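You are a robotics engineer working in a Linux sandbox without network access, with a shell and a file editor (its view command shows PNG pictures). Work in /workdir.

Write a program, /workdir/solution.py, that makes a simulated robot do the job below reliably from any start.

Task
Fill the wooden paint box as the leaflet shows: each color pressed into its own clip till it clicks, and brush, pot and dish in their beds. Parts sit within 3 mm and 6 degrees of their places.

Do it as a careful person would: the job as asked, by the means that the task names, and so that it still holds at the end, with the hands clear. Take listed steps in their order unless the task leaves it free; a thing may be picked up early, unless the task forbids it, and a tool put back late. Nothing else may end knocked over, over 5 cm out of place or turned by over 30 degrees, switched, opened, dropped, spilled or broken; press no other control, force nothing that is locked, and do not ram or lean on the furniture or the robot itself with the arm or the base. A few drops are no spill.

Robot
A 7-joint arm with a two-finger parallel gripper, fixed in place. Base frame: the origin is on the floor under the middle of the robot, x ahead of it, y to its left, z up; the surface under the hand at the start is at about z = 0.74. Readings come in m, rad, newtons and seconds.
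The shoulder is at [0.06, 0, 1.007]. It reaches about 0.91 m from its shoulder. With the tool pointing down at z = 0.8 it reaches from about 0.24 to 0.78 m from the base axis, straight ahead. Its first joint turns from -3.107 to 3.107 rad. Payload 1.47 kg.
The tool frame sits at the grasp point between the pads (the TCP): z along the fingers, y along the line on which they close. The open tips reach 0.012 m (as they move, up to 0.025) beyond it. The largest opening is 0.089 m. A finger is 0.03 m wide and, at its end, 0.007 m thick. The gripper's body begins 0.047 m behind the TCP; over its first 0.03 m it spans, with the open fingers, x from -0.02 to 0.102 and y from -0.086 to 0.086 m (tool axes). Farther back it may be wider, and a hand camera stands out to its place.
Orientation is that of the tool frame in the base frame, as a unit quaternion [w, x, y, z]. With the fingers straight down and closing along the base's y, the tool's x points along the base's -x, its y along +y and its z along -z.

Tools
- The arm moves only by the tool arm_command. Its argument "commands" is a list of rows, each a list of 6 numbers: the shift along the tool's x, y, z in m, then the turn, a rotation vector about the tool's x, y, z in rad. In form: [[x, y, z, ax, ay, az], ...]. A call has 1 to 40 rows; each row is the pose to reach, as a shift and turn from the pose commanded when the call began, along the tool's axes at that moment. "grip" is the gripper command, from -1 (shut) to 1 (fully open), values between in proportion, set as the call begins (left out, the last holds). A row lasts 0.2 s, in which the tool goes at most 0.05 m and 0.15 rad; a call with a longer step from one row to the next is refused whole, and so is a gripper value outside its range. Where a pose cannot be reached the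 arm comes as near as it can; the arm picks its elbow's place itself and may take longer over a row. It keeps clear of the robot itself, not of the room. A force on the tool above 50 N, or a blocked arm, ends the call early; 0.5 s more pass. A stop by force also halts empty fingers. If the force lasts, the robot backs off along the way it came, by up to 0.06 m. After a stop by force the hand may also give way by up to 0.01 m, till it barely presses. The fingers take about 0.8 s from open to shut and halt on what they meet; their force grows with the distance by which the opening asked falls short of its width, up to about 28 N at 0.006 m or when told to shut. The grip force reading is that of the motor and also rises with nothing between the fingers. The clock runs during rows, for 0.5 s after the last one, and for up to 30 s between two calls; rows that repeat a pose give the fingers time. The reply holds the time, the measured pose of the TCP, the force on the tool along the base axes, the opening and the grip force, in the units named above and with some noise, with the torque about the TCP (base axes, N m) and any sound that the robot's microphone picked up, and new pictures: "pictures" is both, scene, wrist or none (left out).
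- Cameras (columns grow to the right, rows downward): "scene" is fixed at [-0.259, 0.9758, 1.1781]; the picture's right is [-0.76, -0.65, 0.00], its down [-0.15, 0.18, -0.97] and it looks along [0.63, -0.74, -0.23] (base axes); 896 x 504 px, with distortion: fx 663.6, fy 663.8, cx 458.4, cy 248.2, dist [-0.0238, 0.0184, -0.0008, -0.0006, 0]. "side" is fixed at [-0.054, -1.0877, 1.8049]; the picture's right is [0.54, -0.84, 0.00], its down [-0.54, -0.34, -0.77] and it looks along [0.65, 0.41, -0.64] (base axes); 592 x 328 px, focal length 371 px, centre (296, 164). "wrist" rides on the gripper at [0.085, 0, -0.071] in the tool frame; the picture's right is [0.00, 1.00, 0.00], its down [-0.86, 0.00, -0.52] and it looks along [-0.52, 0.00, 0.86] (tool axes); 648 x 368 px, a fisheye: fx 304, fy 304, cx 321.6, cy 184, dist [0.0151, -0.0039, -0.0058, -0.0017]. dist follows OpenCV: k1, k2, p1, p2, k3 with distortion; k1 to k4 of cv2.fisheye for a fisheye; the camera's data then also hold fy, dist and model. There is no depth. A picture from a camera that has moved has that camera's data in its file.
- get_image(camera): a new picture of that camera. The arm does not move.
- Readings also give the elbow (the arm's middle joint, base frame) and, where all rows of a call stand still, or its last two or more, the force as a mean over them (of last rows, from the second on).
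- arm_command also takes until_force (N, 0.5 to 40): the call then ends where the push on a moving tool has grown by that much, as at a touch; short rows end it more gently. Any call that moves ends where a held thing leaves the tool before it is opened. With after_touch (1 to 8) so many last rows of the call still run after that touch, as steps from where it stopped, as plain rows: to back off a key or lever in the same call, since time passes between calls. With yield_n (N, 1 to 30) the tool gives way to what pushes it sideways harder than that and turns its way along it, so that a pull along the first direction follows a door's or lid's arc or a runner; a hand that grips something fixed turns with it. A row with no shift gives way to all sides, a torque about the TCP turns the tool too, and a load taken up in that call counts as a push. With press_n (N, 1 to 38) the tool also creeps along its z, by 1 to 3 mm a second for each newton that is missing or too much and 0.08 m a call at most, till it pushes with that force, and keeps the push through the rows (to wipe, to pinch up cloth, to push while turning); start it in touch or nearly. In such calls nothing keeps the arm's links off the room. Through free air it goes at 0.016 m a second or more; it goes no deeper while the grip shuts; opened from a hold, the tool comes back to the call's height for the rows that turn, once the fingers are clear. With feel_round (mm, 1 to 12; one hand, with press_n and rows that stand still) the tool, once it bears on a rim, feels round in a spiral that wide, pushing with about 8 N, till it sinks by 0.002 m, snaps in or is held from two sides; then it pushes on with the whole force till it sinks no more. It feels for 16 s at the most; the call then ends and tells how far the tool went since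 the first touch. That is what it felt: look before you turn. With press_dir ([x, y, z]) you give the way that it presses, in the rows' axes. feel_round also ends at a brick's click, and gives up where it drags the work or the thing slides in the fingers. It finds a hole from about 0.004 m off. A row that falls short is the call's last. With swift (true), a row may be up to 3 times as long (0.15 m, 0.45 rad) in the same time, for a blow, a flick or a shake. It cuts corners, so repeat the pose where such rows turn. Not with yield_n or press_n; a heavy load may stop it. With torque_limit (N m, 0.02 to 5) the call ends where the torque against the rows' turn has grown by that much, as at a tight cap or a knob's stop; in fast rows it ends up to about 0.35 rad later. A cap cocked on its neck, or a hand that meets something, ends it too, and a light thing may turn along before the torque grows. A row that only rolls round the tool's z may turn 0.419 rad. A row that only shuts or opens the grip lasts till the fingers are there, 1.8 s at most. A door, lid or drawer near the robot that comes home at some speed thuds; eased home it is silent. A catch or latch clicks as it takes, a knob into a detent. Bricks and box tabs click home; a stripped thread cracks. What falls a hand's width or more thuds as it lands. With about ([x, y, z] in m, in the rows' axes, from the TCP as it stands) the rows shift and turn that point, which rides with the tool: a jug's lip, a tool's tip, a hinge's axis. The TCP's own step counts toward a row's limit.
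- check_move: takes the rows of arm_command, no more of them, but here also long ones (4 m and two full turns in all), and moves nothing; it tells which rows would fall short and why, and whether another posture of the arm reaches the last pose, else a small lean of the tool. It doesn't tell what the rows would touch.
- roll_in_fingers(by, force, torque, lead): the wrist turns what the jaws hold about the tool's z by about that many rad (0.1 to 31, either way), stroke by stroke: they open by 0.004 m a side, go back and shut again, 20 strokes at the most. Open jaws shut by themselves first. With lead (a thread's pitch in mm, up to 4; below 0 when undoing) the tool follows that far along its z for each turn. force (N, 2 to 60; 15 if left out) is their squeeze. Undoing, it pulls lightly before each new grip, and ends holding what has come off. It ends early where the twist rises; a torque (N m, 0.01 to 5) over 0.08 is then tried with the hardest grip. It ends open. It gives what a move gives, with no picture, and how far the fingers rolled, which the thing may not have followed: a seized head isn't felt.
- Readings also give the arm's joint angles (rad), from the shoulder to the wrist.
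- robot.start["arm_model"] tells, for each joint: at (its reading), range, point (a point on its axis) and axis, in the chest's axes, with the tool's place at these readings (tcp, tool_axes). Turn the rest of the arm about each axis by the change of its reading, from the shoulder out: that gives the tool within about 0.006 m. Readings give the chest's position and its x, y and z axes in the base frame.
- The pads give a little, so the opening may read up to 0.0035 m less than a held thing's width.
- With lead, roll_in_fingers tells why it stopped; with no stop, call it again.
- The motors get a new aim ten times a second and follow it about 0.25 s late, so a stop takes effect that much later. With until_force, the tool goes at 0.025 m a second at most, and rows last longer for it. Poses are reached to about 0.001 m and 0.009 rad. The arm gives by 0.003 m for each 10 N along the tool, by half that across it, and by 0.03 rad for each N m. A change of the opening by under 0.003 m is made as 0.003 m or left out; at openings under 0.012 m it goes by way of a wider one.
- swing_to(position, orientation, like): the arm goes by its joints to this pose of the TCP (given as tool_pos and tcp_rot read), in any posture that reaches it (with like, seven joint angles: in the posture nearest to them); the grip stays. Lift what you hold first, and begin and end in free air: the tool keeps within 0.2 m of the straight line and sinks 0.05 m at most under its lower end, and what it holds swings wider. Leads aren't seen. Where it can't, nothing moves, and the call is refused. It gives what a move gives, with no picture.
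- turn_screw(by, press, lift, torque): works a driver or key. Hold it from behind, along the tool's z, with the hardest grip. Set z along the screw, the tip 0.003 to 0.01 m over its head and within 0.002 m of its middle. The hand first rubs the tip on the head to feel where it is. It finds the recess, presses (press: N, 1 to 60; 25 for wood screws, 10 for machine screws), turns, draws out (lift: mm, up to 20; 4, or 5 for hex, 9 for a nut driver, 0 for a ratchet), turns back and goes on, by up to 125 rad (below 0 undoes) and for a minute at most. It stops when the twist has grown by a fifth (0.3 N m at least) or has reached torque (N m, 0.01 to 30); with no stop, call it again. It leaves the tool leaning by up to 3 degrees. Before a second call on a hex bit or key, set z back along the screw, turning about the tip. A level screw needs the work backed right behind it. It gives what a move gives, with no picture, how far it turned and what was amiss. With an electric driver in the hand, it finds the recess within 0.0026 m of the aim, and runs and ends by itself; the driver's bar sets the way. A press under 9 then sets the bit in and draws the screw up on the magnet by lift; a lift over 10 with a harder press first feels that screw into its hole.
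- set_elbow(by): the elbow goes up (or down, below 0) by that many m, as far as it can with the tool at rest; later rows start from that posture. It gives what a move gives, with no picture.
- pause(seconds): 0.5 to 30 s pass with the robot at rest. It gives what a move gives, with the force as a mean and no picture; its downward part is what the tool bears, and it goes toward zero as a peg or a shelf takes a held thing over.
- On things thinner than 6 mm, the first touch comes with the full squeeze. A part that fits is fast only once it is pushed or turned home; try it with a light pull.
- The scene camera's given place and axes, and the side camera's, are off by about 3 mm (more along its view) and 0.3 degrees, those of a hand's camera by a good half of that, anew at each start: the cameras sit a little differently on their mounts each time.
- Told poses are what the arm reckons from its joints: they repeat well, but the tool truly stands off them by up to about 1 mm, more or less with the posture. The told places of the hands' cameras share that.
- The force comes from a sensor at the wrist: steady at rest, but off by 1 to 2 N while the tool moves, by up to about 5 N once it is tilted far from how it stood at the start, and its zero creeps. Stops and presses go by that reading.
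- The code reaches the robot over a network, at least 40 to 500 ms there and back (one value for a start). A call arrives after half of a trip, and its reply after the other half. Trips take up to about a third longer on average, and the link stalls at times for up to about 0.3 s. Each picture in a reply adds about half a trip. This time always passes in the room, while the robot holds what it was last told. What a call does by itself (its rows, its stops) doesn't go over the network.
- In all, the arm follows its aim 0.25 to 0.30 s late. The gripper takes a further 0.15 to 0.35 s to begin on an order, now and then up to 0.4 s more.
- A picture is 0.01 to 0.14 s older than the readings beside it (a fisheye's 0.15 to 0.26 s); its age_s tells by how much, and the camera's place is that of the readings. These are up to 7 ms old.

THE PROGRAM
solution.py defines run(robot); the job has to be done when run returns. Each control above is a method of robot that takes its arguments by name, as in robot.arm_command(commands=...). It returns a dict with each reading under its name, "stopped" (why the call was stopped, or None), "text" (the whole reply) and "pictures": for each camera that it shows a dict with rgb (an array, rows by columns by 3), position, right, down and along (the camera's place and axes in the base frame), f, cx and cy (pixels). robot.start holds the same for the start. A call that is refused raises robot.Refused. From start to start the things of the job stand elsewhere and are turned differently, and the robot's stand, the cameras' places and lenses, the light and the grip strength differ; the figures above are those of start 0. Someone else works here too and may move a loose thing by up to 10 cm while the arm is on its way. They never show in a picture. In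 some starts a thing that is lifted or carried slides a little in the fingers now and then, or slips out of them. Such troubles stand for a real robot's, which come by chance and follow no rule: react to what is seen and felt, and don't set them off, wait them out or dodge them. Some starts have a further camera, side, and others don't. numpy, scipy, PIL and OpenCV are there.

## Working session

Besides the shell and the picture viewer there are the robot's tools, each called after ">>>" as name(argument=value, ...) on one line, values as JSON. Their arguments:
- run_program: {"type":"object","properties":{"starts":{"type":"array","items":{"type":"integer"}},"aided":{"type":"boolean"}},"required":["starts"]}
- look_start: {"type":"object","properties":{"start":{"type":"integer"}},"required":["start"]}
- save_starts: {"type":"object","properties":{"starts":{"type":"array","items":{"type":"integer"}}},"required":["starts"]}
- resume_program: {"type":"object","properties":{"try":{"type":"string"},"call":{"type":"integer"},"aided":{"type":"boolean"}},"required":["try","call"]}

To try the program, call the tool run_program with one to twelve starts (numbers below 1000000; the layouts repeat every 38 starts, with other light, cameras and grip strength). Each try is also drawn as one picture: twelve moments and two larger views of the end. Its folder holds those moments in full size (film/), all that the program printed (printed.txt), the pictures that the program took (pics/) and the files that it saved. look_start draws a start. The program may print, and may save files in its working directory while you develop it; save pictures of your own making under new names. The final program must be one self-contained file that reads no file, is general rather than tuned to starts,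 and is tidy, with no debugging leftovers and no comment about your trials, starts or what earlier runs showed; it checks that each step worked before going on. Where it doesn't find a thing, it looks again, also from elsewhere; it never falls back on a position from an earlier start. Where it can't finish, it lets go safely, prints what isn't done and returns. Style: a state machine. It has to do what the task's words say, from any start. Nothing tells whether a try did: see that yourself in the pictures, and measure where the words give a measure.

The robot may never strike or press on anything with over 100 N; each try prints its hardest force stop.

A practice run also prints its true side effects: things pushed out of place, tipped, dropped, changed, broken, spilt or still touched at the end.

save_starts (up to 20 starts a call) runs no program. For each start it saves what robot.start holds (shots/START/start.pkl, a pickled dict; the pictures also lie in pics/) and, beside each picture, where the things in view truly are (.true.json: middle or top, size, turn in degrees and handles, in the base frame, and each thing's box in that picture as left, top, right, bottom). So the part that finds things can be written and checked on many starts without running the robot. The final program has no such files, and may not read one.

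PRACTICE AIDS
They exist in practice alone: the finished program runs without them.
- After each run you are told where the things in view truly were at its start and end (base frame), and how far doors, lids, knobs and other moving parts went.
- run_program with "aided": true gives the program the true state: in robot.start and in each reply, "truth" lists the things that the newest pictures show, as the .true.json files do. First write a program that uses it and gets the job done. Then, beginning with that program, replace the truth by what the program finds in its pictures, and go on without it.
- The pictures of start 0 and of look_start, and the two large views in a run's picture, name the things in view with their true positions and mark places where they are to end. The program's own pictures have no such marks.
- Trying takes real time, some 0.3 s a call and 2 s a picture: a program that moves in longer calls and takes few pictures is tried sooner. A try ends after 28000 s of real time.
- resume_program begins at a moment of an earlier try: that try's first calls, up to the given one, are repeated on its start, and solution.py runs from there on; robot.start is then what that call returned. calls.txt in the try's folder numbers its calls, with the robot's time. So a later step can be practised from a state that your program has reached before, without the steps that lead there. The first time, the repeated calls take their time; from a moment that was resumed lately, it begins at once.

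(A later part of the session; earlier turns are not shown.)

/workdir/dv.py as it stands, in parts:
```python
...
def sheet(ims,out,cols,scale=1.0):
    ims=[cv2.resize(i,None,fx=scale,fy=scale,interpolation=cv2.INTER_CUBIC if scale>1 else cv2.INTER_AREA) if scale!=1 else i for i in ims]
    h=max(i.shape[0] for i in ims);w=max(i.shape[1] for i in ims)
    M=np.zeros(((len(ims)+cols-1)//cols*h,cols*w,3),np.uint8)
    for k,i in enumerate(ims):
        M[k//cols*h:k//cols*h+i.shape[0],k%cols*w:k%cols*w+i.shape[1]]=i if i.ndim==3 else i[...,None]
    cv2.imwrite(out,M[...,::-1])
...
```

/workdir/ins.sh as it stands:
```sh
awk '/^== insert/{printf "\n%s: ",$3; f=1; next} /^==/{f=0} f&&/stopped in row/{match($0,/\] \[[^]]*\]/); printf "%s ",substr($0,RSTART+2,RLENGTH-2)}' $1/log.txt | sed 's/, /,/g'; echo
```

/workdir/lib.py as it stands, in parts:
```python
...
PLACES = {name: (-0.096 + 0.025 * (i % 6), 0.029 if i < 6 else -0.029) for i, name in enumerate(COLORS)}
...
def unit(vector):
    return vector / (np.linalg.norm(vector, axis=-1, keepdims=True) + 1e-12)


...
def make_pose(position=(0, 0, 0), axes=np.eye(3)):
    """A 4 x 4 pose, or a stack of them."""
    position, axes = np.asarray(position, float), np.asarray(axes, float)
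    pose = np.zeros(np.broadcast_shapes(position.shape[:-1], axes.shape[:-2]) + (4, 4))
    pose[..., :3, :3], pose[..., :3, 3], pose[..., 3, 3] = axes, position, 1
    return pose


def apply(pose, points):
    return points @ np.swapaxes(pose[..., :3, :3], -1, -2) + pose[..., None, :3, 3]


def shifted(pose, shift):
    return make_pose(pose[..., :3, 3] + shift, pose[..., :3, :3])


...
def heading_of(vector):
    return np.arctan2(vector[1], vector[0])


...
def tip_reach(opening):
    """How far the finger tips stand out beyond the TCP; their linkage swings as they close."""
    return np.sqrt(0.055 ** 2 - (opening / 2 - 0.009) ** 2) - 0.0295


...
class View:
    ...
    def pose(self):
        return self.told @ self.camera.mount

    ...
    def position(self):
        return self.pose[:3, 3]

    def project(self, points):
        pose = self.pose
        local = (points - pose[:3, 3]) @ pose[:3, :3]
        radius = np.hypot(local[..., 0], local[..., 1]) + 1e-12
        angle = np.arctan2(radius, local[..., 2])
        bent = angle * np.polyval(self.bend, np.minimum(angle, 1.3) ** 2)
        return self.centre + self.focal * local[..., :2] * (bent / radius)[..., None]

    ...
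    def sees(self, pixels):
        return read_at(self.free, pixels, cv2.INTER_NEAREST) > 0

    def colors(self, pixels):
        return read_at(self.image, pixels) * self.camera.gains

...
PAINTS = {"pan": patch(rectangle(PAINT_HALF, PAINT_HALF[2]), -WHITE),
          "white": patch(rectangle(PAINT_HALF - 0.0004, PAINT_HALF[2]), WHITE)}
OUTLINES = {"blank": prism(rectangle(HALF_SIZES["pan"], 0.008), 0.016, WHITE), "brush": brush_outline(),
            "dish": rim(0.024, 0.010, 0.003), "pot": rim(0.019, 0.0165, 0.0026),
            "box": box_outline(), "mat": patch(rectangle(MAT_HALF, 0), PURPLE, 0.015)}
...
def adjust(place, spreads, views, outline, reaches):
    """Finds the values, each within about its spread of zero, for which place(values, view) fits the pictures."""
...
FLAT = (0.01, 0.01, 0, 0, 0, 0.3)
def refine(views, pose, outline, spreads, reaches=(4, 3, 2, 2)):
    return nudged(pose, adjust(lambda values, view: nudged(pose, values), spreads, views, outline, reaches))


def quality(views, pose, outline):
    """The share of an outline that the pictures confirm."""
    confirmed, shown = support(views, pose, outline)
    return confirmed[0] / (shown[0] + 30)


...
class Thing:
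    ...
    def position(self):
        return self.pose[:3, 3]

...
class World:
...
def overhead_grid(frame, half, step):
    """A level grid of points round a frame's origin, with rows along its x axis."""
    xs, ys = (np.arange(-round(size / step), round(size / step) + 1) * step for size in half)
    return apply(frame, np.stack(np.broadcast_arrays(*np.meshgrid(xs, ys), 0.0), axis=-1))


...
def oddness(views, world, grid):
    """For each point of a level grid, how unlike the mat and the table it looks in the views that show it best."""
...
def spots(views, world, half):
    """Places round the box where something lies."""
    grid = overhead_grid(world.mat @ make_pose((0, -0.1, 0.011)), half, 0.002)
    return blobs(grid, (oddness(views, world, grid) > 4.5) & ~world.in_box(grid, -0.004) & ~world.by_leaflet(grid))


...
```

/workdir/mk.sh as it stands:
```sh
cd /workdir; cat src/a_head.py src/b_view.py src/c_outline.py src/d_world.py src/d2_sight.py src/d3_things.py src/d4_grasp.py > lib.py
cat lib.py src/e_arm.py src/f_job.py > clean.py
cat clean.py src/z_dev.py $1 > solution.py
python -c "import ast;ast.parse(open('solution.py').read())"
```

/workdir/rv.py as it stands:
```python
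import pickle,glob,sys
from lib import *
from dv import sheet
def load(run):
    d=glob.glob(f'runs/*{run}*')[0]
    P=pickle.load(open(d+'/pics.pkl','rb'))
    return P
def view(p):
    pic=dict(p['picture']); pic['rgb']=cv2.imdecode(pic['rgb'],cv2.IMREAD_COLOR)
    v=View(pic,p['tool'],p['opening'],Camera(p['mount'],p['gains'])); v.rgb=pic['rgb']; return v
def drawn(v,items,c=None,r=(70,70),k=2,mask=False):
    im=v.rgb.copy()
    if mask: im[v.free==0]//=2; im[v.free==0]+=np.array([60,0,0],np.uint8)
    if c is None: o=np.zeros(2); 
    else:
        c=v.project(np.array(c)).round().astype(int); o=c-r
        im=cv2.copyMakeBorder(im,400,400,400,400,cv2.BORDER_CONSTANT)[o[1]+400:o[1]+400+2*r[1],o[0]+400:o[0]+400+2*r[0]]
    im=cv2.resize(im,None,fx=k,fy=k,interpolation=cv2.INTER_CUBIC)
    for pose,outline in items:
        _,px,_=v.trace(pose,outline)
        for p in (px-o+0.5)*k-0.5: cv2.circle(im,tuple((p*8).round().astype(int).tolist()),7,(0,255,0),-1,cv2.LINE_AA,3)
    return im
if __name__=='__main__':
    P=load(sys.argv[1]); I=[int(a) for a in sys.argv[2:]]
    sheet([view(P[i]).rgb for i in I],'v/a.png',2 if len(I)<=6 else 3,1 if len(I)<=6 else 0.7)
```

```bash
cd /workdir && cat dv.py truth.py; ls runs/011_start0 runs/012*; cat runs/011_start0/printed.txt; grep -v '^      ' runs/011_start0/log.txt | head -150
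```

```text
import pickle,glob,numpy as np,cv2
def data(s):
    return pickle.load(open(glob.glob(f'runs/00[89]_start{s}/data.pkl')[0],'rb'))
def sheet(ims,out,cols,scale=1.0):
    ims=[cv2.resize(i,None,fx=scale,fy=scale,interpolation=cv2.INTER_CUBIC if scale>1 else cv2.INTER_AREA) if scale!=1 else i for i in ims]
    h=max(i.shape[0] for i in ims);w=max(i.shape[1] for i in ims)
    M=np.zeros(((len(ims)+cols-1)//cols*h,cols*w,3),np.uint8)
    for k,i in enumerate(ims):
        M[k//cols*h:k//cols*h+i.shape[0],k%cols*w:k%cols*w+i.shape[1]]=i if i.ndim==3 else i[...,None]
    cv2.imwrite(out,M[...,::-1])
STARTS=[1,3,6,9,10,16,21,25,30,34,37]
def tname(k): return k+' paint pan' if k not in('pot','dish','brush') else {'pot':'water pot','dish':'mixing dish','brush':'water brush'}[k]
def crop(v,p,r=55):
    c=v.project(np.array(p)).round().astype(int)
    im=cv2.copyMakeBorder(v.rgb,r+200,r+200,r+200,r+200,cv2.BORDER_CONSTANT)
    return im[c[1]+200:c[1]+200+2*r,c[0]+200:c[0]+200+2*r]
def calibrated(s):
    import lib
    D=data(s); m,g,box,mat=pickle.load(open('v/cal.pkl','rb'))[s]
    cam=lib.Camera(m,g)
    return D,[lib.View(d['picture'],d['tool'],d['opening'],cam) for d in D],lib.World(box,mat)
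import json,glob,numpy as np
def truth(s):
    T={}
    for f in glob.glob(f'shots/{s}/pics/*.true.json'):
        for t in json.load(open(f))['things']: T[t['name']]=t
    return T
runs/011_start0:
calls.txt
film
film.png
log.txt
pics
pics.pkl
printed.txt
solution.py

runs/012_start0:
calls.txt
film
film.png
pics
printed.txt
solution.py
carry, yellow: it has shifted in the fingers
carry, yellow: it has shifted in the fingers
carry, yellow: it has shifted in the fingers
carry, red: it has shifted in the fingers
carry, pink: it has shifted in the fingers
insert, pink: it does not go in
carry, pink: it has shifted in the fingers
insert, pink: it does not go in
carry, pink: it has shifted in the fingers
carry, purple: it has shifted in the fingers
carry, blue: it has shifted in the fingers
insert, blue: it does not go in
carry, blue: it has shifted in the fingers
carry, teal: it has shifted in the fingers
carry, teal: it has shifted in the fingers
inspect, brown: it is no longer where it was
carry, brown: it has shifted in the fingers
insert, brown: it does not go in
Not done: brown, grey, black, brush, dish, pot
t 1895.9 pics 204 calls 800
== find_the_box None t 0.0 call 1
   box [0.5363, 0.0484, 0.7487] -89.88
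== survey None t 36.5 call 11
== clarify None t 82.5 call 24
   thing brush [0.6748, 0.3151, 0.7585] tilt 2 None None
   thing pan [0.4417, 0.3147, 0.7567] tilt 0 [0.4697, 0.2302, 0.0581] pink
   thing pan [0.4527, -0.2443, 0.7567] tilt 0 [-1.1286, -0.0074, -0.3535] teal
   thing pan [0.4414, 0.4006, 0.7567] tilt 0 [0.1461, -1.2371, -0.0589] yellow
   thing pan [0.435, -0.1086, 0.7529] tilt 15 [-0.7091, -0.615, -0.369] green
   thing pan [0.5676, 0.4021, 0.7567] tilt 0 [0.3993, -0.3668, -0.6458] brown
   thing pan [0.6482, 0.0483, 0.7567] tilt 0 [-0.6005, 0.6378, -0.3418] blue
   thing pan [0.5024, 0.3946, 0.7567] tilt 0 [0.0297, 0.0065, -1.1917] black
   thing pan [0.3234, 0.2343, 0.7477] tilt 0 [1.2986, -0.1221, -0.4704] red
   thing pan [0.3742, 0.0594, 0.7477] tilt 0 [0.5618, -1.2291, -0.2099] orange
   thing pan [0.6565, 0.1317, 0.7567] tilt 0 [0.5042, 0.8303, -0.294] purple
   thing pan [0.3515, -0.1256, 0.7477] tilt 0 [-0.0215, 0.0449, -0.2432] grey
   thing white [0.5464, -0.2917, 0.7567] tilt 0 [0.005, -0.0082, 0.1555] white
   thing dish [0.6346, -0.1977, 0.7587] tilt 0 None None
   doubts [[0.1914, -0.0339, 0.7597], [0.1917, -0.2339, 0.7597], [0.1918, -0.2979, 0.7597], [0.191, 0.2901, 0.7597], [0.1909, 0.3561, 0.7597], [0.1908, 0.4061, 0.7597], [0.1907, 0.4841, 0.7597]]
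== inspect white t 204.2 call 54
   thing white [0.5464, -0.2919, 0.7567] tilt 0 [0.0054, -0.0089, 0.1733] white
== take white t 218.9 call 57
   held q 0.7 vs [0.44, -2.35] 
   grasp True 0.032 0.043 0.0 gap 0.032 [-0.0025, 0.0, 0.0239]
== carry white t 232.7 call 61
   held q 0.62 vs [1.71, 0.32] 1.79
== insert white t 236.6 call 62
== press white t 267.8 call 84
== check_one white t 281.4 call 93
   sits white True [0.8, -1.9, 0.0] 0.2 0.67
   box [0.5369, 0.0485, 0.7487] -89.86
== inspect yellow t 286.1 call 94
   thing pan [0.4416, 0.4005, 0.7567] tilt 0 [0.1562, -1.8288, -0.181] yellow
== take yellow t 298.4 call 97
   held q 0.83 vs [0.27, -0.16] 
   grasp True 0.032 0.043 0.0 gap 0.032 [-0.0022, 0.0, 0.0235]
== carry yellow t 314.4 call 102
   held q 0.83 vs [3.16, -0.11] 3.2
== set_down yellow t 317.7 call 103
== inspect yellow t 330.4 call 109
   thing pan [0.5524, 0.2489, 0.7567] tilt 0 [0.1544, -1.7746, -0.0903] yellow
== take yellow t 341.4 call 112
   held q 0.83 vs [0.12, 1.31] 
   grasp True 0.032 0.043 0.0 gap 0.032 [-0.0026, 0.0, 0.0242]
== carry yellow t 357.6 call 117
   held q 0.86 vs [-2.95, -0.03] 2.96
== set_down yellow t 360.0 call 118
== inspect yellow t 371.3 call 124
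   thing pan [0.5524, 0.2493, 0.7567] tilt 0 [0.1566, -1.769, -0.1283] yellow
== take yellow t 382.2 call 127
   held q 0.85 vs [-2.01, 0.79] 
   grasp True 0.032 0.043 0.0 gap 0.032 [-0.0028, 0.0, 0.0238]
== carry yellow t 398.4 call 132
   held q 0.83 vs [3.77, -0.17] 3.78
== set_down yellow t 400.9 call 133
== inspect yellow t 412.0 call 139
   thing pan [0.5524, 0.2492, 0.7567] tilt 0 [0.1555, -1.772, -0.1371] yellow
== take yellow t 422.9 call 142
   held q 0.83 vs [0.13, 0.28] 
   grasp True 0.032 0.043 0.0 gap 0.032 [-0.0028, 0.0, 0.0239]
== carry yellow t 438.9 call 147
   held q 0.83 vs [1.42, -0.03] 1.42
== insert yellow t 441.3 call 148
== press yellow t 472.7 call 170
== check_one yellow t 484.6 call 178
   sits yellow True [-0.3, 0.1, 0.0] 0.2 0.84
   box [0.5369, 0.0482, 0.7487] -89.92
== inspect orange t 489.3 call 179
   thing pan [0.3745, 0.0589, 0.7477] tilt 0 [0.5656, -1.2882, -0.2708] orange
== take orange t 502.4 call 182
   held q 0.84 vs [-1.05, 0.52] 
   grasp True 0.032 0.043 0.0 gap 0.032 [-0.0024, 0.0, 0.0237]
== carry orange t 517.6 call 187
   held q 0.85 vs [0.16, -0.14] 0.65
== insert orange t 520.4 call 188
== press orange t 551.5 call 210
== check_one orange t 566.2 call 220
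   sits orange True [-0.3, 0.1, 0.0] 0.2 0.85
   box [0.5376, 0.0481, 0.7487] -89.98
== inspect red t 570.8 call 221
   thing pan [0.3233, 0.234, 0.7477] tilt 0 [1.448, -0.2274, -0.6474] red
== take red t 583.0 call 224
   held q 0.75 vs [0.0, -0.08] 
   grasp True 0.032 0.043 0.0 gap 0.032 [-0.0028, 0.0, 0.0238]
== carry red t 594.5 call 228
   held q 0.76 vs [5.17, 0.0] 5.19
== set_down red t 600.5 call 229
== inspect red t 612.8 call 235
   thing pan [0.552, 0.2454, 0.7567] tilt 0 [1.4333, -0.2137, -0.5769] red
== take red t 623.7 call 238
   held q 0.85 vs [-1.93, 0.06] 
   grasp True 0.032 0.043 0.0 gap 0.032 [-0.0032, 0.0, 0.0239]
== carry red t 639.7 call 243
   held q 0.86 vs [0.64, -0.37] 0.82
== insert red t 642.4 call 244
== press red t 673.5 call 266
== check_one red t 686.3 call 274
   sits red True [-0.1, -0.1, 0.0] 0.0 0.86
   box [0.5375, 0.0485, 0.7487] -89.94
== inspect pink t 691.0 call 275
   thing pan [0.4414, 0.3146, 0.7567] tilt 0 [0.5237, 0.2559, -0.062] pink
== take pink t 703.3 call 278
   held q 0.82 vs [0.09, 0.5] 
   grasp True 0.032 0.043 0.0 gap 0.032 [-0.002, 0.0, 0.0232]
== carry pink t 716.8 call 282
   held q 0.73 vs [5.76, -0.5] 5.78
== set_down pink t 720.8 call 283
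== inspect pink t 732.3 call 289
   thing pan [0.5335, -0.151, 0.7567] tilt 0 [0.4897, 0.2428, -0.0497] pink
== take pink t 743.0 call 292
   held q 0.83 vs [0.05, -0.11] 
   grasp True 0.032 0.043 0.0 gap 0.032 [-0.0021, 0.0, 0.024]
== carry pink t 759.0 call 297
   held q 0.79 vs [-0.47, -0.46] 0.75
== insert pink t 761.9 call 298
!! Setback('it does not go in') time_s: 802.5 / tool_pos: [0.5663, 0.0455, 0.8107] / tcp_rot: [0.002, 0.707, -0.707, 0.002] / contact_force: [0.1, 0.4, -0.1] / moment: [-0.07, 0.03, 0.0] / finger_gap: 0.032 / grasp_force: 27.7 / joint angles: [0.346, 0.36, -0.265, 2.075, 0.131, 0.724, 1.571] / elbow: [0.2061, 0.0381, 1.2639] / joints allow a turn about the tool's z of: [2.094, -5.411] / chest position: [-0.0001, 0.0001, 1.0068] 
== recover pink t 802.5 call 327
== set_down pink t 811.5 call 331
== inspect pink t 823.8 call 337
   thing pan [0.4916, 0.2467, 0.7567] tilt 0 [0.511, 0.2484, 0.0009] pink
== take pink t 836.6 call 340
   held q 0.78 vs [-0.01, -0.05] 
   grasp True 0.032 0.043 0.0 gap 0.032 [-0.0027, 0.0, 0.0241]
== carry pink t 848.5 call 344
   held q 0.82 vs [4.75, -0.44] 4.77
== set_down pink t 853.7 call 345
== inspect pink t 865.2 call 351
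   thing pan [0.5329, -0.1527, 0.7567] tilt 0 [0.4947, 0.2448, -0.0218] pink
== take pink t 875.9 call 354
   held q 0.85 vs [-4.84, 0.48] 
   grasp True 0.032 0.043 0.0 gap 0.032 [-0.0027, 0.0, 0.0243]
== carry pink t 891.9 call 359
   held q 0.67 vs [-0.12, -0.01] 0.34
== insert pink t 894.7 call 360
!! Setback('it does not go in') time_s: 935.5 / tool_pos: [0.5666, 0.0444, 0.8106] / tcp_rot: [-0.002, 0.707, -0.707, -0.003] / contact_force: [0.1, 0.2, 0.0] / moment: [-0.04, 0.03, 0.01] / finger_gap: 0.032 / grasp_force: 28.4 / joint angles: [0.529, 0.386, -0.461, 2.072, 0.262, 0.737, 1.473] / elbow: [0.2052, 0.0569, 1.261] / joints allow a turn about the tool's z of: [2.094, -5.411] / chest position: [-0.0001, 0.0001, 1.0068
== recover pink t 935.5 call 389
== set_down pink t 944.9 call 393
== inspect pink t 958.5 call 399
   thing pan [0.491, 0.2468, 0.7567] tilt 0 [0.5113, 0.2473, -0.0049] pink
== take pink t 971.3 call 402
   held q 0.73 vs [-0.06, 0.4] 
   grasp True 0.032 0.043 0.0 gap 0.032 [-0.0028, 0.0, 0.024]
== carry pink t 983.3 call 406
   held q 0.73 vs [5.07, -0.18] 5.08
== set_down pink t 988.6 call 407
== inspect pink t 1000.0 call 413
   thing pan [0.5332, -0.153, 0.7567] tilt 0 [0.493, 0.2402, -0.032] pink
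== take pink t 1010.7 call 416
   held q 0.85 vs [-4.57, 0.46] 
   grasp True 0.032 0.043 0.0 gap 0.032 [-0.0026, 0.0, 0.0243]
```

```bash
cd /workdir && sh mk.sh && export OMP_NUM_THREADS=1 OPENBLAS_NUM_THREADS=1 && cat > t_a.py <<'E'
from rv import *
P=load('011_start0')
I=[i for i,p in enumerate(P) if p['state'].startswith('carry')]
print([(i,P[i]['state'][6:]) for i in I])
ims=[]
for i in [I[0],I[1],I[6],I[8]]:
    v=view(P[i]); 
    ims.append(drawn(v,[(v.tool@P[i]['held'],PAINTS['pan'])],c=v.tool[:3,3]+v.tool[:3,2]*0.012,r=(110,75),k=3))
sheet(ims,'v/a.png',2)
E
python t_a.py; sh ins.sh runs/011_start0
```

```text
[(43, 'white'), (49, 'yellow'), (54, 'yellow'), (59, 'yellow'), (64, 'yellow'), (70, 'orange'), (76, 'red'), (81, 'red'), (87, 'pink'), (92, 'pink'), (98, 'pink'), (103, 'pink'), (109, 'pink'), (114, 'pink'), (120, 'purple'), (125, 'purple'), (131, 'blue'), (136, 'blue'), (142, 'blue'), (147, 'blue'), (153, 'teal'), (158, 'teal'), (163, 'teal'), (169, 'green'), (198, 'brown'), (203, 'brown')]

white: [-0.3,0.5,4.3] [1.3,-0.2,4.1] [-0.6,0.3,4.2] [0.0,2.4,4.8] [-0.1,-0.9,1.2] 
yellow: [-0.1,0.2,4.3] [1.5,-0.1,4.0] [-0.9,-0.2,3.8] [0.2,1.5,5.2] [0.1,-0.9,1.4] 
orange: [0.2,0.0,3.8] [1.0,-0.3,3.5] [-0.9,-0.3,3.8] [0.4,0.1,4.1] [-0.3,-1.0,1.3] 
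red: [-0.7,-0.4,3.7] [0.9,-0.2,3.7] [-0.9,-0.5,3.3] [-0.3,0.7,4.5] [-0.0,-1.1,1.2] 
pink: [-0.0,0.3,4.4] [0.3,-0.0,4.4] [-1.4,-0.1,3.9] [0.0,0.7,5.0] [-0.2,-0.2,3.8] [2.3,0.1,5.1] [-2.3,0.2,4.3] 
pink: [0.1,-0.0,4.0] [1.7,0.3,5.1] [-1.3,-0.0,4.3] [-0.4,1.8,4.8] [-0.7,-0.6,3.2] [2.0,0.7,5.1] [-2.1,0.2,3.7] 
pink: [-0.2,-0.5,3.3] [0.8,0.4,4.2] [-1.3,-0.5,1.9] 
purple: [-0.6,-0.8,2.7] 
blue: [-0.2,-0.1,4.2] [1.4,-0.3,4.0] [-0.9,-0.2,3.9] [0.3,1.5,4.8] [-0.1,-1.6,3.3] [1.7,-0.3,4.0] [-2.7,0.3,4.9] 
blue: [0.3,-0.7,3.5] [1.0,-0.2,3.7] [-1.0,0.0,4.3] [-0.2,0.7,4.3] [-0.0,-0.8,1.4] 
teal: [0.2,0.1,3.8] [0.9,0.2,3.9] [-0.8,-0.5,3.5] [-0.3,1.4,5.0] [-0.1,-1.2,1.4] 
green: [0.3,-0.0,4.2] [0.7,0.0,4.2] [-0.7,-0.2,3.9] [-0.0,1.5,5.1] [0.1,-1.0,1.8] 
brown: [0.1,0.2,4.3] [1.6,-0.3,3.8] [-0.9,0.3,4.0] [0.0,1.3,4.9] [-0.3,-1.5,3.4] [2.1,0.2,4.2] [-2.2,0.0,4.9] 
```

View /workdir/v/a.png

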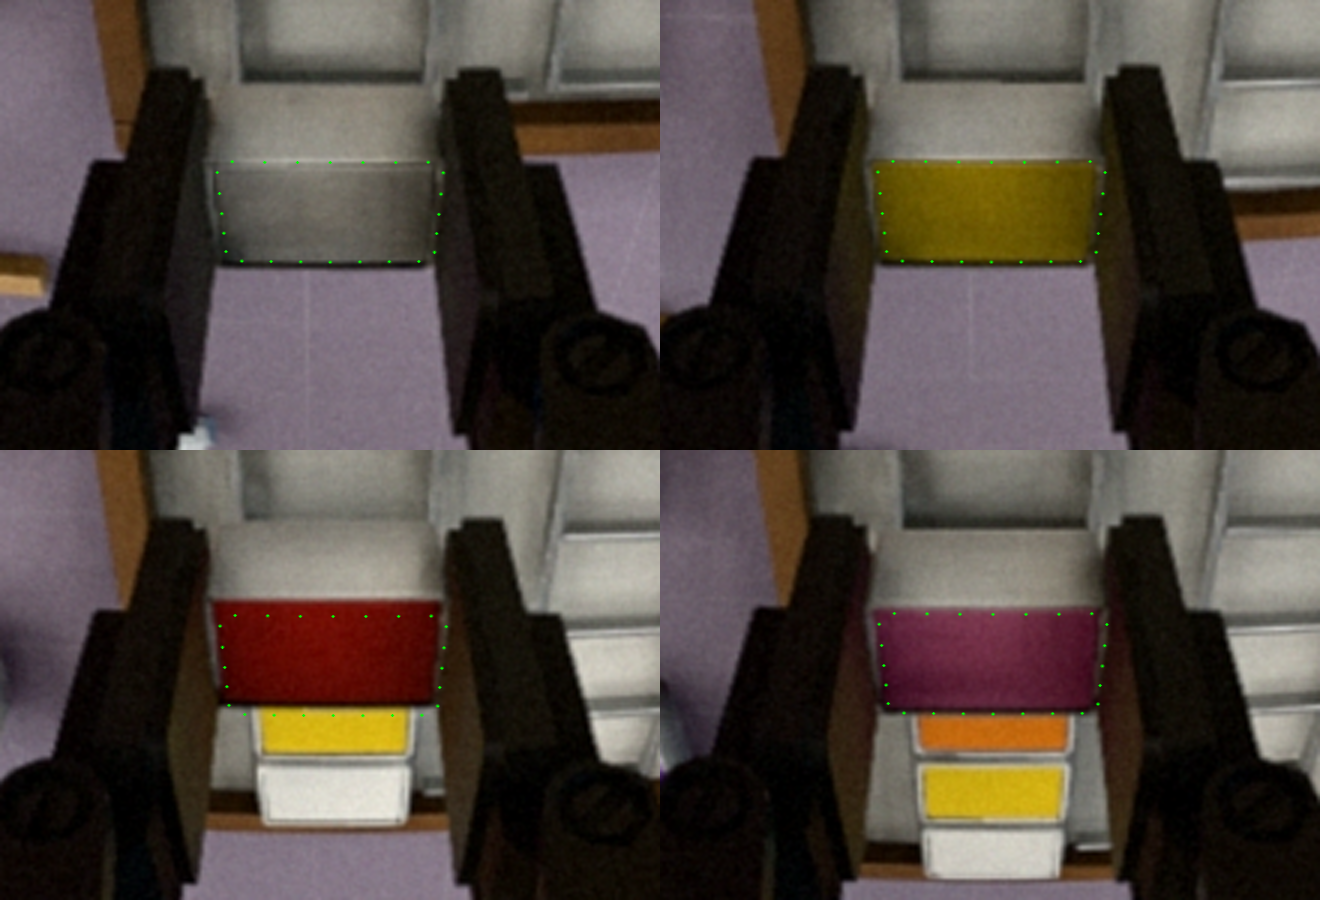

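```bash
cd /workdir && export OMP_NUM_THREADS=1 OPENBLAS_NUM_THREADS=1 && cat > t_a.py <<'E'
from rv import *
P=load('011_start0')
I=[i for i,p in enumerate(P) if p['state'].startswith('carry')]
def finger_play(view, opening):
    ticks=np.arange(-0.003,0.003,0.0001)
    depths=tip_reach(opening)-np.arange(0.003,0.012,0.001)
    found=[]
    for side in (1,-1):
        points=np.stack(np.broadcast_arrays(0.015,side*(opening/2+0.0074)+ticks,depths[:,None]),axis=-1)
        profile=np.sqrt(view.colors(view.project(apply(view.tool,points))).mean(axis=-1)).mean(axis=0)
        rise=side*(profile[8:]-profile[:-8])
        w=np.maximum(rise-0.7*rise.max(),0)
        found.append(w@ticks[4:-4]/w.sum())
    return np.array(found)
last=None
for i,p in enumerate(P):
    if p['state'].startswith(('check_one','find_the_box','survey')): last=i
    if i not in I: continue
    v=view(p); f=finger_play(v,p['opening']); name=p['state'][6:]
    held=shifted(p['held'],(0,f.mean(),0)); ol=PAINTS['white' if name=='white' else 'pan']
    dx=adjust(lambda val,vw: v.tool@shifted(held,(val[0],0,0)),[0.003],[v],ol,(7,4,2,2))[0]
    q=quality([v],v.tool@shifted(held,(dx,0,0)),ol)
    b1=refine([v],p['box'],OUTLINES['box'],FLAT,(8,5,3,2)); b2=refine([view(P[last]),v],p['box'],OUTLINES['box'],FLAT,(8,5,3,2))
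    pl=np.array([[*PLACES[name],0]])
    print(i,name,'fing',(f*1e3).round(2),(f.mean()*1e3).round(2),'dx',round(dx*1e3,2),'q',round(q,2),'heldx',(held[0,3]*1e3).round(1),'hover-only vs both',((apply(b1,pl)-apply(b2,pl))[0]@b2[:3,:3]*1e3).round(2)[:2],'q',quality([v],b1,OUTLINES['box']).round(2))
E
python t_a.py
```

```text
43 white fing [-0.98 -0.65] -0.82 dx -0.26 q 0.42 heldx -2.5 hover-only vs both [-0.04 -0.03] q 0.89
49 yellow fing [-1.23 -0.85] -1.04 dx 0.08 q 0.85 heldx -2.2 hover-only vs both [ 0.52 -0.  ] q 0.88
54 yellow fing [-1.05 -0.58] -0.81 dx -0.64 q 0.85 heldx -2.6 hover-only vs both [ 0.23 -0.1 ] q 0.88
59 yellow fing [-1.25 -0.91] -1.08 dx 0.47 q 0.85 heldx -2.8 hover-only vs both [0.49 0.04] q 0.88
64 yellow fing [-1.34 -0.98] -1.16 dx 0.17 q 0.85 heldx -2.8 hover-only vs both [0.58 0.  ] q 0.89
70 orange fing [-1.   -0.65] -0.82 dx -0.1 q 0.85 heldx -2.4 hover-only vs both [-0.5  -0.01] q 0.93
76 red fing [-1.07 -0.68] -0.88 dx 2.61 q 0.8 heldx -2.8 hover-only vs both [-1.4 -0.2] q 0.94
81 red fing [-1.13 -0.74] -0.94 dx -0.13 q 0.86 heldx -3.2 hover-only vs both [-1.27 -0.21] q 0.94
87 pink fing [-0.96 -0.76] -0.86 dx 0.97 q 0.75 heldx -2.0 hover-only vs both [-0.68 -0.08] q 0.9
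92 pink fing [-1.56 -1.23] -1.4 dx 1.32 q 0.82 heldx -2.1 hover-only vs both [-1.35  0.02] q 0.91
98 pink fing [-1.22 -0.62] -0.92 dx 1.47 q 0.82 heldx -2.7 hover-only vs both [-1.57 -0.13] q 0.91
103 pink fing [-1.14 -0.83] -0.99 dx 1.02 q 0.62 heldx -2.7 hover-only vs both [-1.08 -0.17] q 0.91
109 pink fing [-1.2  -0.72] -0.96 dx 1.36 q 0.7 heldx -2.8 hover-only vs both [-1.09 -0.06] q 0.91
114 pink fing [-1.16 -0.82] -0.99 dx 0.94 q 0.81 heldx -2.6 hover-only vs both [-1.03 -0.01] q 0.91
120 purple fing [-1.19 -0.82] -1.01 dx 0.5 q 0.86 heldx -2.3 hover-only vs both [-0.1  -0.16] q 0.92
125 purple fing [-1.15 -0.56] -0.85 dx 0.09 q 0.85 heldx -3.0 hover-only vs both [-0.06 -0.1 ] q 0.92
131 blue fing [-0.93 -0.5 ] -0.72 dx 0.5 q 0.85 heldx -3.5 hover-only vs both [-0.25  0.06] q 0.83
136 blue fing [-0.56 -0.72] -0.64 dx -0.23 q 0.84 heldx -3.0 hover-only vs both [-0.04  0.03] q 0.82
142 blue fing [-0.86 -0.8 ] -0.83 dx 1.51 q 0.85 heldx -2.6 hover-only vs both [-0.43  0.04] q 0.82
147 blue fing [-0.92 -0.53] -0.73 dx -0.64 q 0.84 heldx -2.1 hover-only vs both [-0.25 -0.  ] q 0.83
153 teal fing [-1.02 -1.03] -1.03 dx -0.18 q 0.86 heldx -1.1 hover-only vs both [-4.98  0.05] q 0.88
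158 teal fing [-1.09 -0.87] -0.98 dx -0.49 q 0.85 heldx -3.2 hover-only vs both [-6.84  0.13] q 0.88
163 teal fing [-1.04 -0.88] -0.96 dx -0.26 q 0.85 heldx -3.3 hover-only vs both [-0.99  0.07] q 0.87
169 green fing [-0.78 -0.65] -0.72 dx -0.21 q 0.8 heldx -3.8 hover-only vs both [-0.69  0.01] q 0.95
198 brown fing [-0.83 -0.6 ] -0.72 dx 0.05 q 0.86 heldx -2.4 hover-only vs both [ 6.3  -0.05] q 0.95
203 brown fing [-0.74 -0.83] -0.78 dx -0.35 q 0.85 heldx -2.1 hover-only vs both [ 6.76 -0.05] q 0.95
```

```bash
cd /workdir && export OMP_NUM_THREADS=1 OPENBLAS_NUM_THREADS=1 && grep -E 'sits|   box' runs/011_start0/log.txt && cat > t_b.py <<'E'
from rv import *
P=load('011_start0')
I=[i for i,p in enumerate(P) if p['state'].startswith('carry')]
for i in I:
    p=P[i]; name=p['state'][6:]
    last=max(k for k in range(i) if P[k]['state'].startswith(('check_one','find_the_box','survey')))
    v=view(p); b0=refine([view(P[last])],p['box'],OUTLINES['box'],FLAT,(8,5,3,2)); b2=refine([view(P[last]),v],p['box'],OUTLINES['box'],FLAT,(8,5,3,2))
    pl=np.array([[*PLACES[name],0]])
    print(i,name,((apply(b2,pl)-apply(b0,pl))[0]@b2[:3,:3]*1e3).round(2)[:2],end=' | ')
ims=[]
for i in [92,98,114,81]:
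    v=view(P[i]); 
    ims.append(drawn(v,[(v.tool@shifted(P[i]['held'],(0,-0.001,0)),PAINTS['pan'])],c=v.tool[:3,3]+v.tool[:3,2]*0.018,r=(65,45),k=5))
sheet(ims,'v/a.png',2)
E
python t_b.py
```

```text
   box [0.5363, 0.0484, 0.7487] -89.88
   sits white True [0.8, -1.9, 0.0] 0.2 0.67
   box [0.5369, 0.0485, 0.7487] -89.86
   sits yellow True [-0.3, 0.1, 0.0] 0.2 0.84
   box [0.5369, 0.0482, 0.7487] -89.92
   sits orange True [-0.3, 0.1, 0.0] 0.2 0.85
   box [0.5376, 0.0481, 0.7487] -89.98
   sits red True [-0.1, -0.1, 0.0] 0.0 0.86
   box [0.5375, 0.0485, 0.7487] -89.94
   sits pink True [-0.1, 0.2, 0.0] 0.1 0.86
   box [0.5379, 0.0486, 0.7487] -90.03
   sits purple True [0.0, -0.0, 0.0] 0.6 0.86
   box [0.5383, 0.0487, 0.7487] -89.94
   sits blue True [-0.4, -0.2, 0.0] 0.4 0.79
   box [0.5384, 0.0486, 0.7487] -90.0
   sits teal True [-0.7, -0.1, 0.0] 0.5 0.77
   box [0.5387, 0.0487, 0.7487] -90.03
   sits green True [-0.3, -0.0, 0.0] 0.2 0.84
   box [0.5392, 0.0489, 0.7487] -90.1
43 white [-0.01 -0.03] | 49 yellow [ 0.04 -0.06] | 54 yellow [-0.01 -0.26] | 59 yellow [ 0.04 -0.01] | 64 yellow [ 0.05 -0.04] | 70 orange [-0.03 -0.01] | 76 red [-0.05 -0.24] | 81 red [-0.04 -0.22] | 87 pink [ 0.01 -0.12] | 92 pink [-0.  0.] | 98 pink [ 0.01 -0.16] | 103 pink [ 0.02 -0.24] | 109 pink [-0.   -0.08] | 114 pink [-0.   -0.05] | 120 purple [-0.12 -0.18] | 125 purple [-0.07 -0.11] | 131 blue [-0.02 -0.07] | 136 blue [ 0.01 -0.04] | 142 blue [-0.03 -0.17] | 147 blue [ 0.01 -0.24] | 153 teal [-0.04  0.  ] | 158 teal [-0.07  0.11] | 163 teal [-0.06  0.01] | 169 green [-0.1  -0.04] | 198 brown [-0.06 -0.07] | 203 brown [-0.06 -0.09] | 
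```

View /workdir/v/a.png

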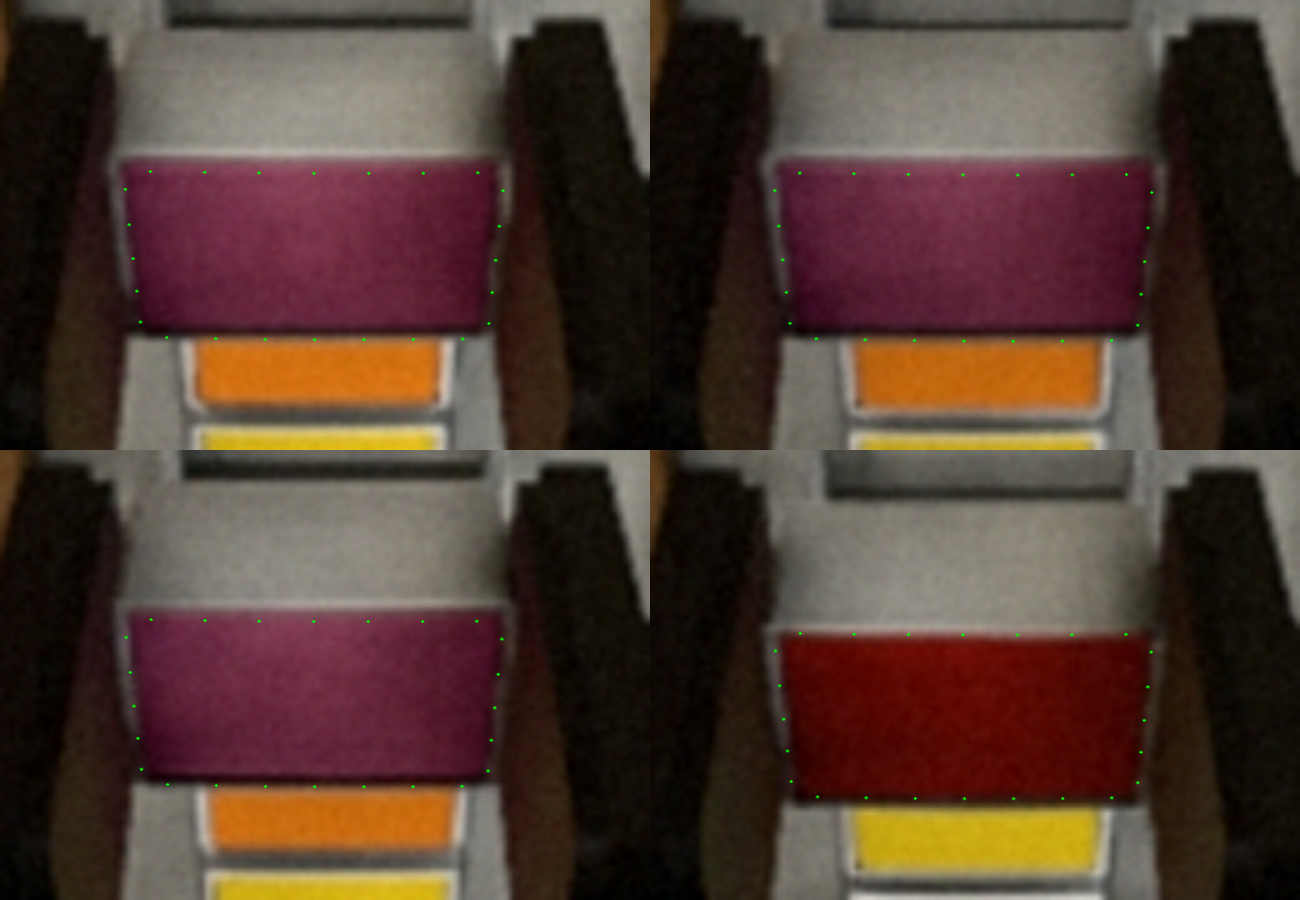

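```bash
cd /workdir && export OMP_NUM_THREADS=1 OPENBLAS_NUM_THREADS=1 && cat > t_b.py <<'E'
from rv import *
P=load('011_start0')
I=[i for i,p in enumerate(P) if p['state'].startswith('carry')]
for i in I:
    name=P[i]['state'][6:]; ol=PAINTS['white' if name=='white' else 'pan']; out=[]
    for p in (P[i-1],P[i]):
        v=view(p); held=shifted(P[i]['held'],(0,-0.001*(p is P[i]),0))
        near=ol[(apply(held,ol[:,0])[:,0]>held[0,3]+0.008)]
        far=ol[(apply(held,ol[:,0])[:,0]<held[0,3]-0.008)]
        out+=[round(1e3*adjust(lambda val,vw: v.tool@shifted(held,(val[0],0,0)),[0.003],[v],o,(7,4,2,2))[0],2) for o in (near,far)]
    # inspection, each view alone
    th=P[i-1]['tool']@P[i]['held']; xs=[]
    for k in (i-4,i-3,i-2):
        v=view(P[k]); pose=refine([v],th,OUTLINES['white' if name=='white' else 'pan'],FLAT)
        xs.append(round(1e3*((pose-th)[:3,3]@P[i-1]['tool'][:3,0]),2))
    print(i,name,out,'single views',xs,th[:3,3].round(3),round(np.degrees(heading_of(P[i-1]['tool'][:3,0]))))
E
python t_b.py
```

```text
43 white [np.float64(2.25), np.float64(0.3), np.float64(1.49), np.float64(-0.26)] single views [np.float64(0.09), np.float64(-0.08), np.float64(0.23)] [ 0.546 -0.292  0.757] -80
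49 yellow [np.float64(0.42), np.float64(-0.39), np.float64(0.19), np.float64(-0.86)] single views [np.float64(-0.08), np.float64(0.08), np.float64(-0.25)] [0.443 0.401 0.757] -57
54 yellow [np.float64(-0.3), np.float64(-1.4), np.float64(-0.34), np.float64(-1.42)] single views [np.float64(-0.2), np.float64(0.19), np.float64(-0.2)] [0.553 0.249 0.757] -80
59 yellow [np.float64(-0.08), np.float64(-0.98), np.float64(0.65), np.float64(-0.23)] single views [np.float64(-0.06), np.float64(0.05), np.float64(-0.88)] [0.553 0.249 0.757] -80
64 yellow [np.float64(0.21), np.float64(-0.69), np.float64(0.41), np.float64(-0.56)] single views [np.float64(-0.03), np.float64(0.03), np.float64(-0.19)] [0.553 0.249 0.757] -80
70 orange [np.float64(0.01), np.float64(-0.72), np.float64(0.07), np.float64(-1.11)] single views [np.float64(-0.15), np.float64(0.13), np.float64(-0.42)] [0.374 0.059 0.748] -62
76 red [np.float64(0.34), np.float64(-0.4), np.float64(2.7), np.float64(1.75)] single views [np.float64(0.03), np.float64(-0.05), np.float64(0.14)] [0.323 0.234 0.748] 49
81 red [np.float64(0.1), np.float64(-0.23), np.float64(-0.14), np.float64(-0.12)] single views [np.float64(-0.08), np.float64(0.08), np.float64(-0.22)] [0.552 0.245 0.757] -80
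87 pink [np.float64(-0.19), np.float64(-0.28), np.float64(0.99), np.float64(0.9)] single views [np.float64(-0.1), np.float64(0.09), np.float64(-0.01)] [0.442 0.315 0.757] -21
92 pink [np.float64(0.34), np.float64(-0.31), np.float64(1.39), np.float64(1.17)] single views [np.float64(-0.14), np.float64(0.15), np.float64(-0.23)] [ 0.533 -0.151  0.757] -121
98 pink [np.float64(0.11), np.float64(-0.09), np.float64(1.53), np.float64(1.2)] single views [np.float64(0.18), np.float64(-0.19), np.float64(-0.4)] [0.492 0.246 0.757] 20
103 pink [np.float64(0.26), np.float64(-1.05), np.float64(1.05), np.float64(0.03)] single views [np.float64(-0.25), np.float64(0.24), np.float64(0.06)] [ 0.533 -0.153  0.757] -120
109 pink [np.float64(-0.07), np.float64(-0.48), np.float64(1.5), np.float64(0.56)] single views [np.float64(0.19), np.float64(-0.18), np.float64(-0.17)] [0.491 0.247 0.757] 20
114 pink [np.float64(0.02), np.float64(-0.68), np.float64(1.09), np.float64(0.46)] single views [np.float64(0.03), np.float64(-0.03), np.float64(-0.12)] [ 0.533 -0.153  0.757] -120
120 purple [np.float64(-0.09), np.float64(-0.1), np.float64(0.58), np.float64(0.31)] single views [np.float64(0.1), np.float64(-0.08), np.float64(0.09)] [0.657 0.131 0.757] 0
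125 purple [np.float64(-0.02), np.float64(-0.69), np.float64(0.25), np.float64(-0.38)] single views [np.float64(-0.01), np.float64(0.02), np.float64(0.0)] [ 0.534 -0.153  0.757] -120
131 blue [np.float64(0.46), np.float64(0.56), np.float64(0.72), np.float64(-0.01)] single views [np.float64(0.16), np.float64(-0.13), np.float64(-0.02)] [0.648 0.047 0.757] -7
136 blue [np.float64(-0.17), np.float64(-0.64), np.float64(-0.04), np.float64(-0.76)] single views [np.float64(-0.1), np.float64(0.1), np.float64(-0.31)] [0.514 0.247 0.757] -80
142 blue [np.float64(-0.17), np.float64(-0.18), np.float64(1.68), np.float64(0.75)] single views [np.float64(-0.01), np.float64(0.02), np.float64(-0.0)] [0.49  0.247 0.757] 20
147 blue [np.float64(0.1), np.float64(-0.23), np.float64(-0.45), np.float64(-1.14)] single views [np.float64(-0.16), np.float64(0.15), np.float64(-0.08)] [0.513 0.247 0.757] -80
153 teal [np.float64(-0.03), np.float64(0.09), np.float64(-0.0), np.float64(-0.9)] single views [np.float64(0.1), np.float64(-0.09), np.float64(-0.23)] [ 0.453 -0.245  0.757] -19
158 teal [np.float64(-0.3), np.float64(-0.82), np.float64(-0.33), np.float64(-0.98)] single views [np.float64(-0.04), np.float64(0.04), np.float64(-0.35)] [0.512 0.248 0.757] -80
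163 teal [np.float64(0.1), np.float64(-0.5), np.float64(-0.1), np.float64(-0.93)] single views [np.float64(0.11), np.float64(-0.1), np.float64(0.13)] [0.512 0.249 0.757] -80
169 green [np.float64(-0.27), np.float64(-0.59), np.float64(-0.19), np.float64(-0.31)] single views [np.float64(-0.02), np.float64(0.01), np.float64(-0.19)] [ 0.433 -0.108  0.757] -34
198 brown [np.float64(-0.28), np.float64(-0.84), np.float64(0.01), np.float64(0.15)] single views [np.float64(-0.25), np.float64(0.2), np.float64(-0.18)] [0.553 0.316 0.757] -39
203 brown [np.float64(-0.35), np.float64(-0.96), np.float64(-0.4), np.float64(-0.19)] single views [np.float64(-0.32), np.float64(0.3), np.float64(-0.04)] [0.513 0.249 0.757] -79
```

```bash
cd /workdir && export OMP_NUM_THREADS=1 OPENBLAS_NUM_THREADS=1 && cat > t_c.py <<'E'
from rv import *
from dv import *
from truth import truth
def odd2(views, world, grid):
    total, weights = np.zeros((2,) + grid.shape[:2]); tb=np.zeros(grid.shape[:2])
    for view in views:
        pixels = view.project(grid)
        steepness = unit(view.position - grid)[..., 2]
        seen = view.sees(pixels) & (steepness > 0.6)
        L=np.log(view.colors(pixels).mean(-1)+12).astype(np.float32)
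        g=np.hypot(cv2.Sobel(L,-1,1,0),cv2.Sobel(L,-1,0,1))/8
        total += seen * steepness ** 10 * g
        tb += seen * steepness ** 10 * L
        weights += seen * steepness ** 10
    return total / (weights + 1e-9), tb/(weights+1e-9)
P=load('011_start0')
S=[p for p in P[:25] if p['state'].startswith('survey')][:-1]
V=[view(p) for p in S]; W=World(P[25]['box'],P[25]['mat'])
grid = overhead_grid(W.mat @ make_pose((0, -0.1, 0.011)), (0.55,0.285), 0.002)
o=oddness(V,W,grid); g,L=odd2(V,W,grid)
col=sum(v.colors(v.project(grid))*(v.sees(v.project(grid))*unit(v.position-grid)[...,2]**10)[...,None] for v in V)/(1e-9+sum((v.sees(v.project(grid))*unit(v.position-grid)[...,2]**10)[...,None] for v in V))
sheet([np.clip(col,0,255).astype(np.uint8)[::-1].copy(),(np.clip(o/8,0,1)*255).astype(np.uint8)[::-1].copy(),(np.clip(g/0.15,0,1)*255).astype(np.uint8)[::-1].copy(),(np.clip((L-4)/1.6,0,1)*255).astype(np.uint8)[::-1].copy()],'v/a.png',2,1.4)
E
python t_c.py
```

```text
(no output)
```

View /workdir/v/a.png

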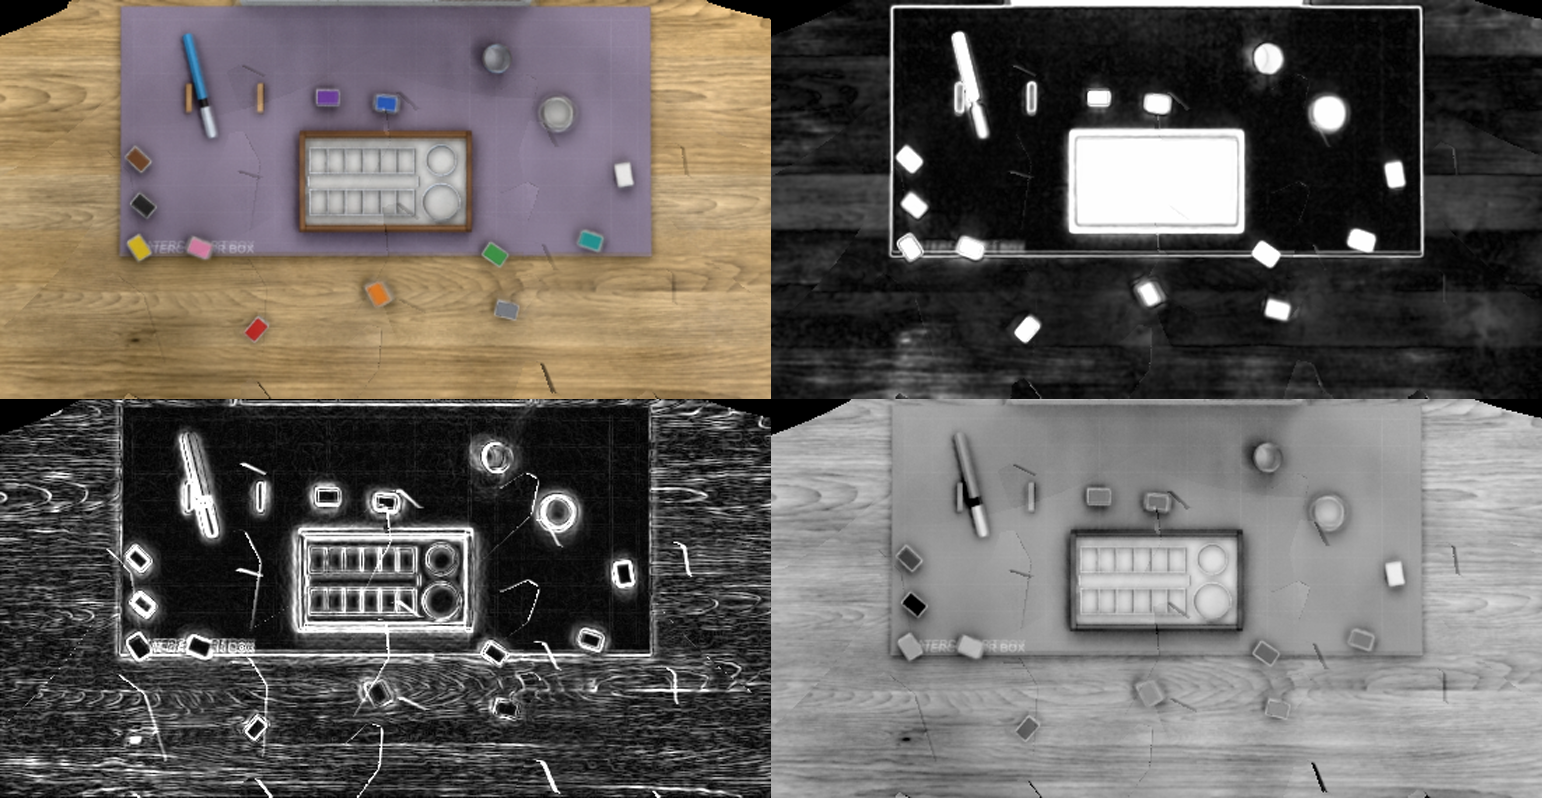

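```bash
cd /workdir && export OMP_NUM_THREADS=1 OPENBLAS_NUM_THREADS=1 && cat > t_c.py <<'E'
from rv import *
from dv import *
P=load('011_start0')
S=[p for p in P[:25] if p['state'].startswith('survey')][:-1]
V=[view(p) for p in S]; W=World(P[25]['box'],P[25]['mat'])
for h in (0.32,0.285):
    S=spots(V,W,(0.55,h)); loc=((np.array(S)-W.mat[:3,3])@W.mat[:3,:3])[:,:2]
    print(h,len(S),'pot' ,[l.round(3) for l in loc if np.linalg.norm(l-(0.16,0.1))<0.03], 'edge',(loc[:,1]<-0.38).sum())
print([ (i,p['state']) for i,p in enumerate(P[:42])][17:])
for i in range(19,38):
    v=view(P[i]); t=v.position+v.pose[:3,2]*(0.757-v.position[2])/v.pose[2,2]; print(i,((t-W.mat[:3,3])@W.mat[:3,:3]).round(3)[:2],end='; ')
E
python t_c.py
```

```text
0.32 36 pot [] edge 9
0.285 29 pot [array([0.16 , 0.102]), array([0.162, 0.08 ])] edge 0
[(17, 'survey None'), (18, 'survey None'), (19, 'clarify None'), (20, 'clarify None'), (21, 'clarify None'), (22, 'clarify None'), (23, 'clarify None'), (24, 'clarify None'), (25, 'clarify None'), (26, 'clarify None'), (27, 'clarify None'), (28, 'clarify None'), (29, 'clarify None'), (30, 'clarify None'), (31, 'clarify None'), (32, 'clarify None'), (33, 'clarify None'), (34, 'clarify None'), (35, 'clarify None'), (36, 'clarify None'), (37, 'clarify None'), (38, 'clarify None'), (39, 'inspect white'), (40, 'inspect white'), (41, 'take white')]
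19 [ 0.172 -0.257]; 20 [ 0.175 -0.256]; 21 [ 0.085 -0.418]; 22 [ 0.083 -0.42 ]; 23 [ 0.283 -0.419]; 24 [ 0.285 -0.42 ]; 25 [ 0.349 -0.42 ]; 26 [ 0.347 -0.418]; 27 [ 0.34  -0.063]; 28 [ 0.343 -0.062]; 29 [0.248 0.026]; 30 [0.246 0.025]; 31 [-0.24 -0.42]; 32 [-0.24  -0.418]; 33 [-0.306 -0.417]; 34 [-0.306 -0.42 ]; 35 [-0.356 -0.42 ]; 36 [-0.356 -0.417]; 37 [-0.435 -0.418]; 
```

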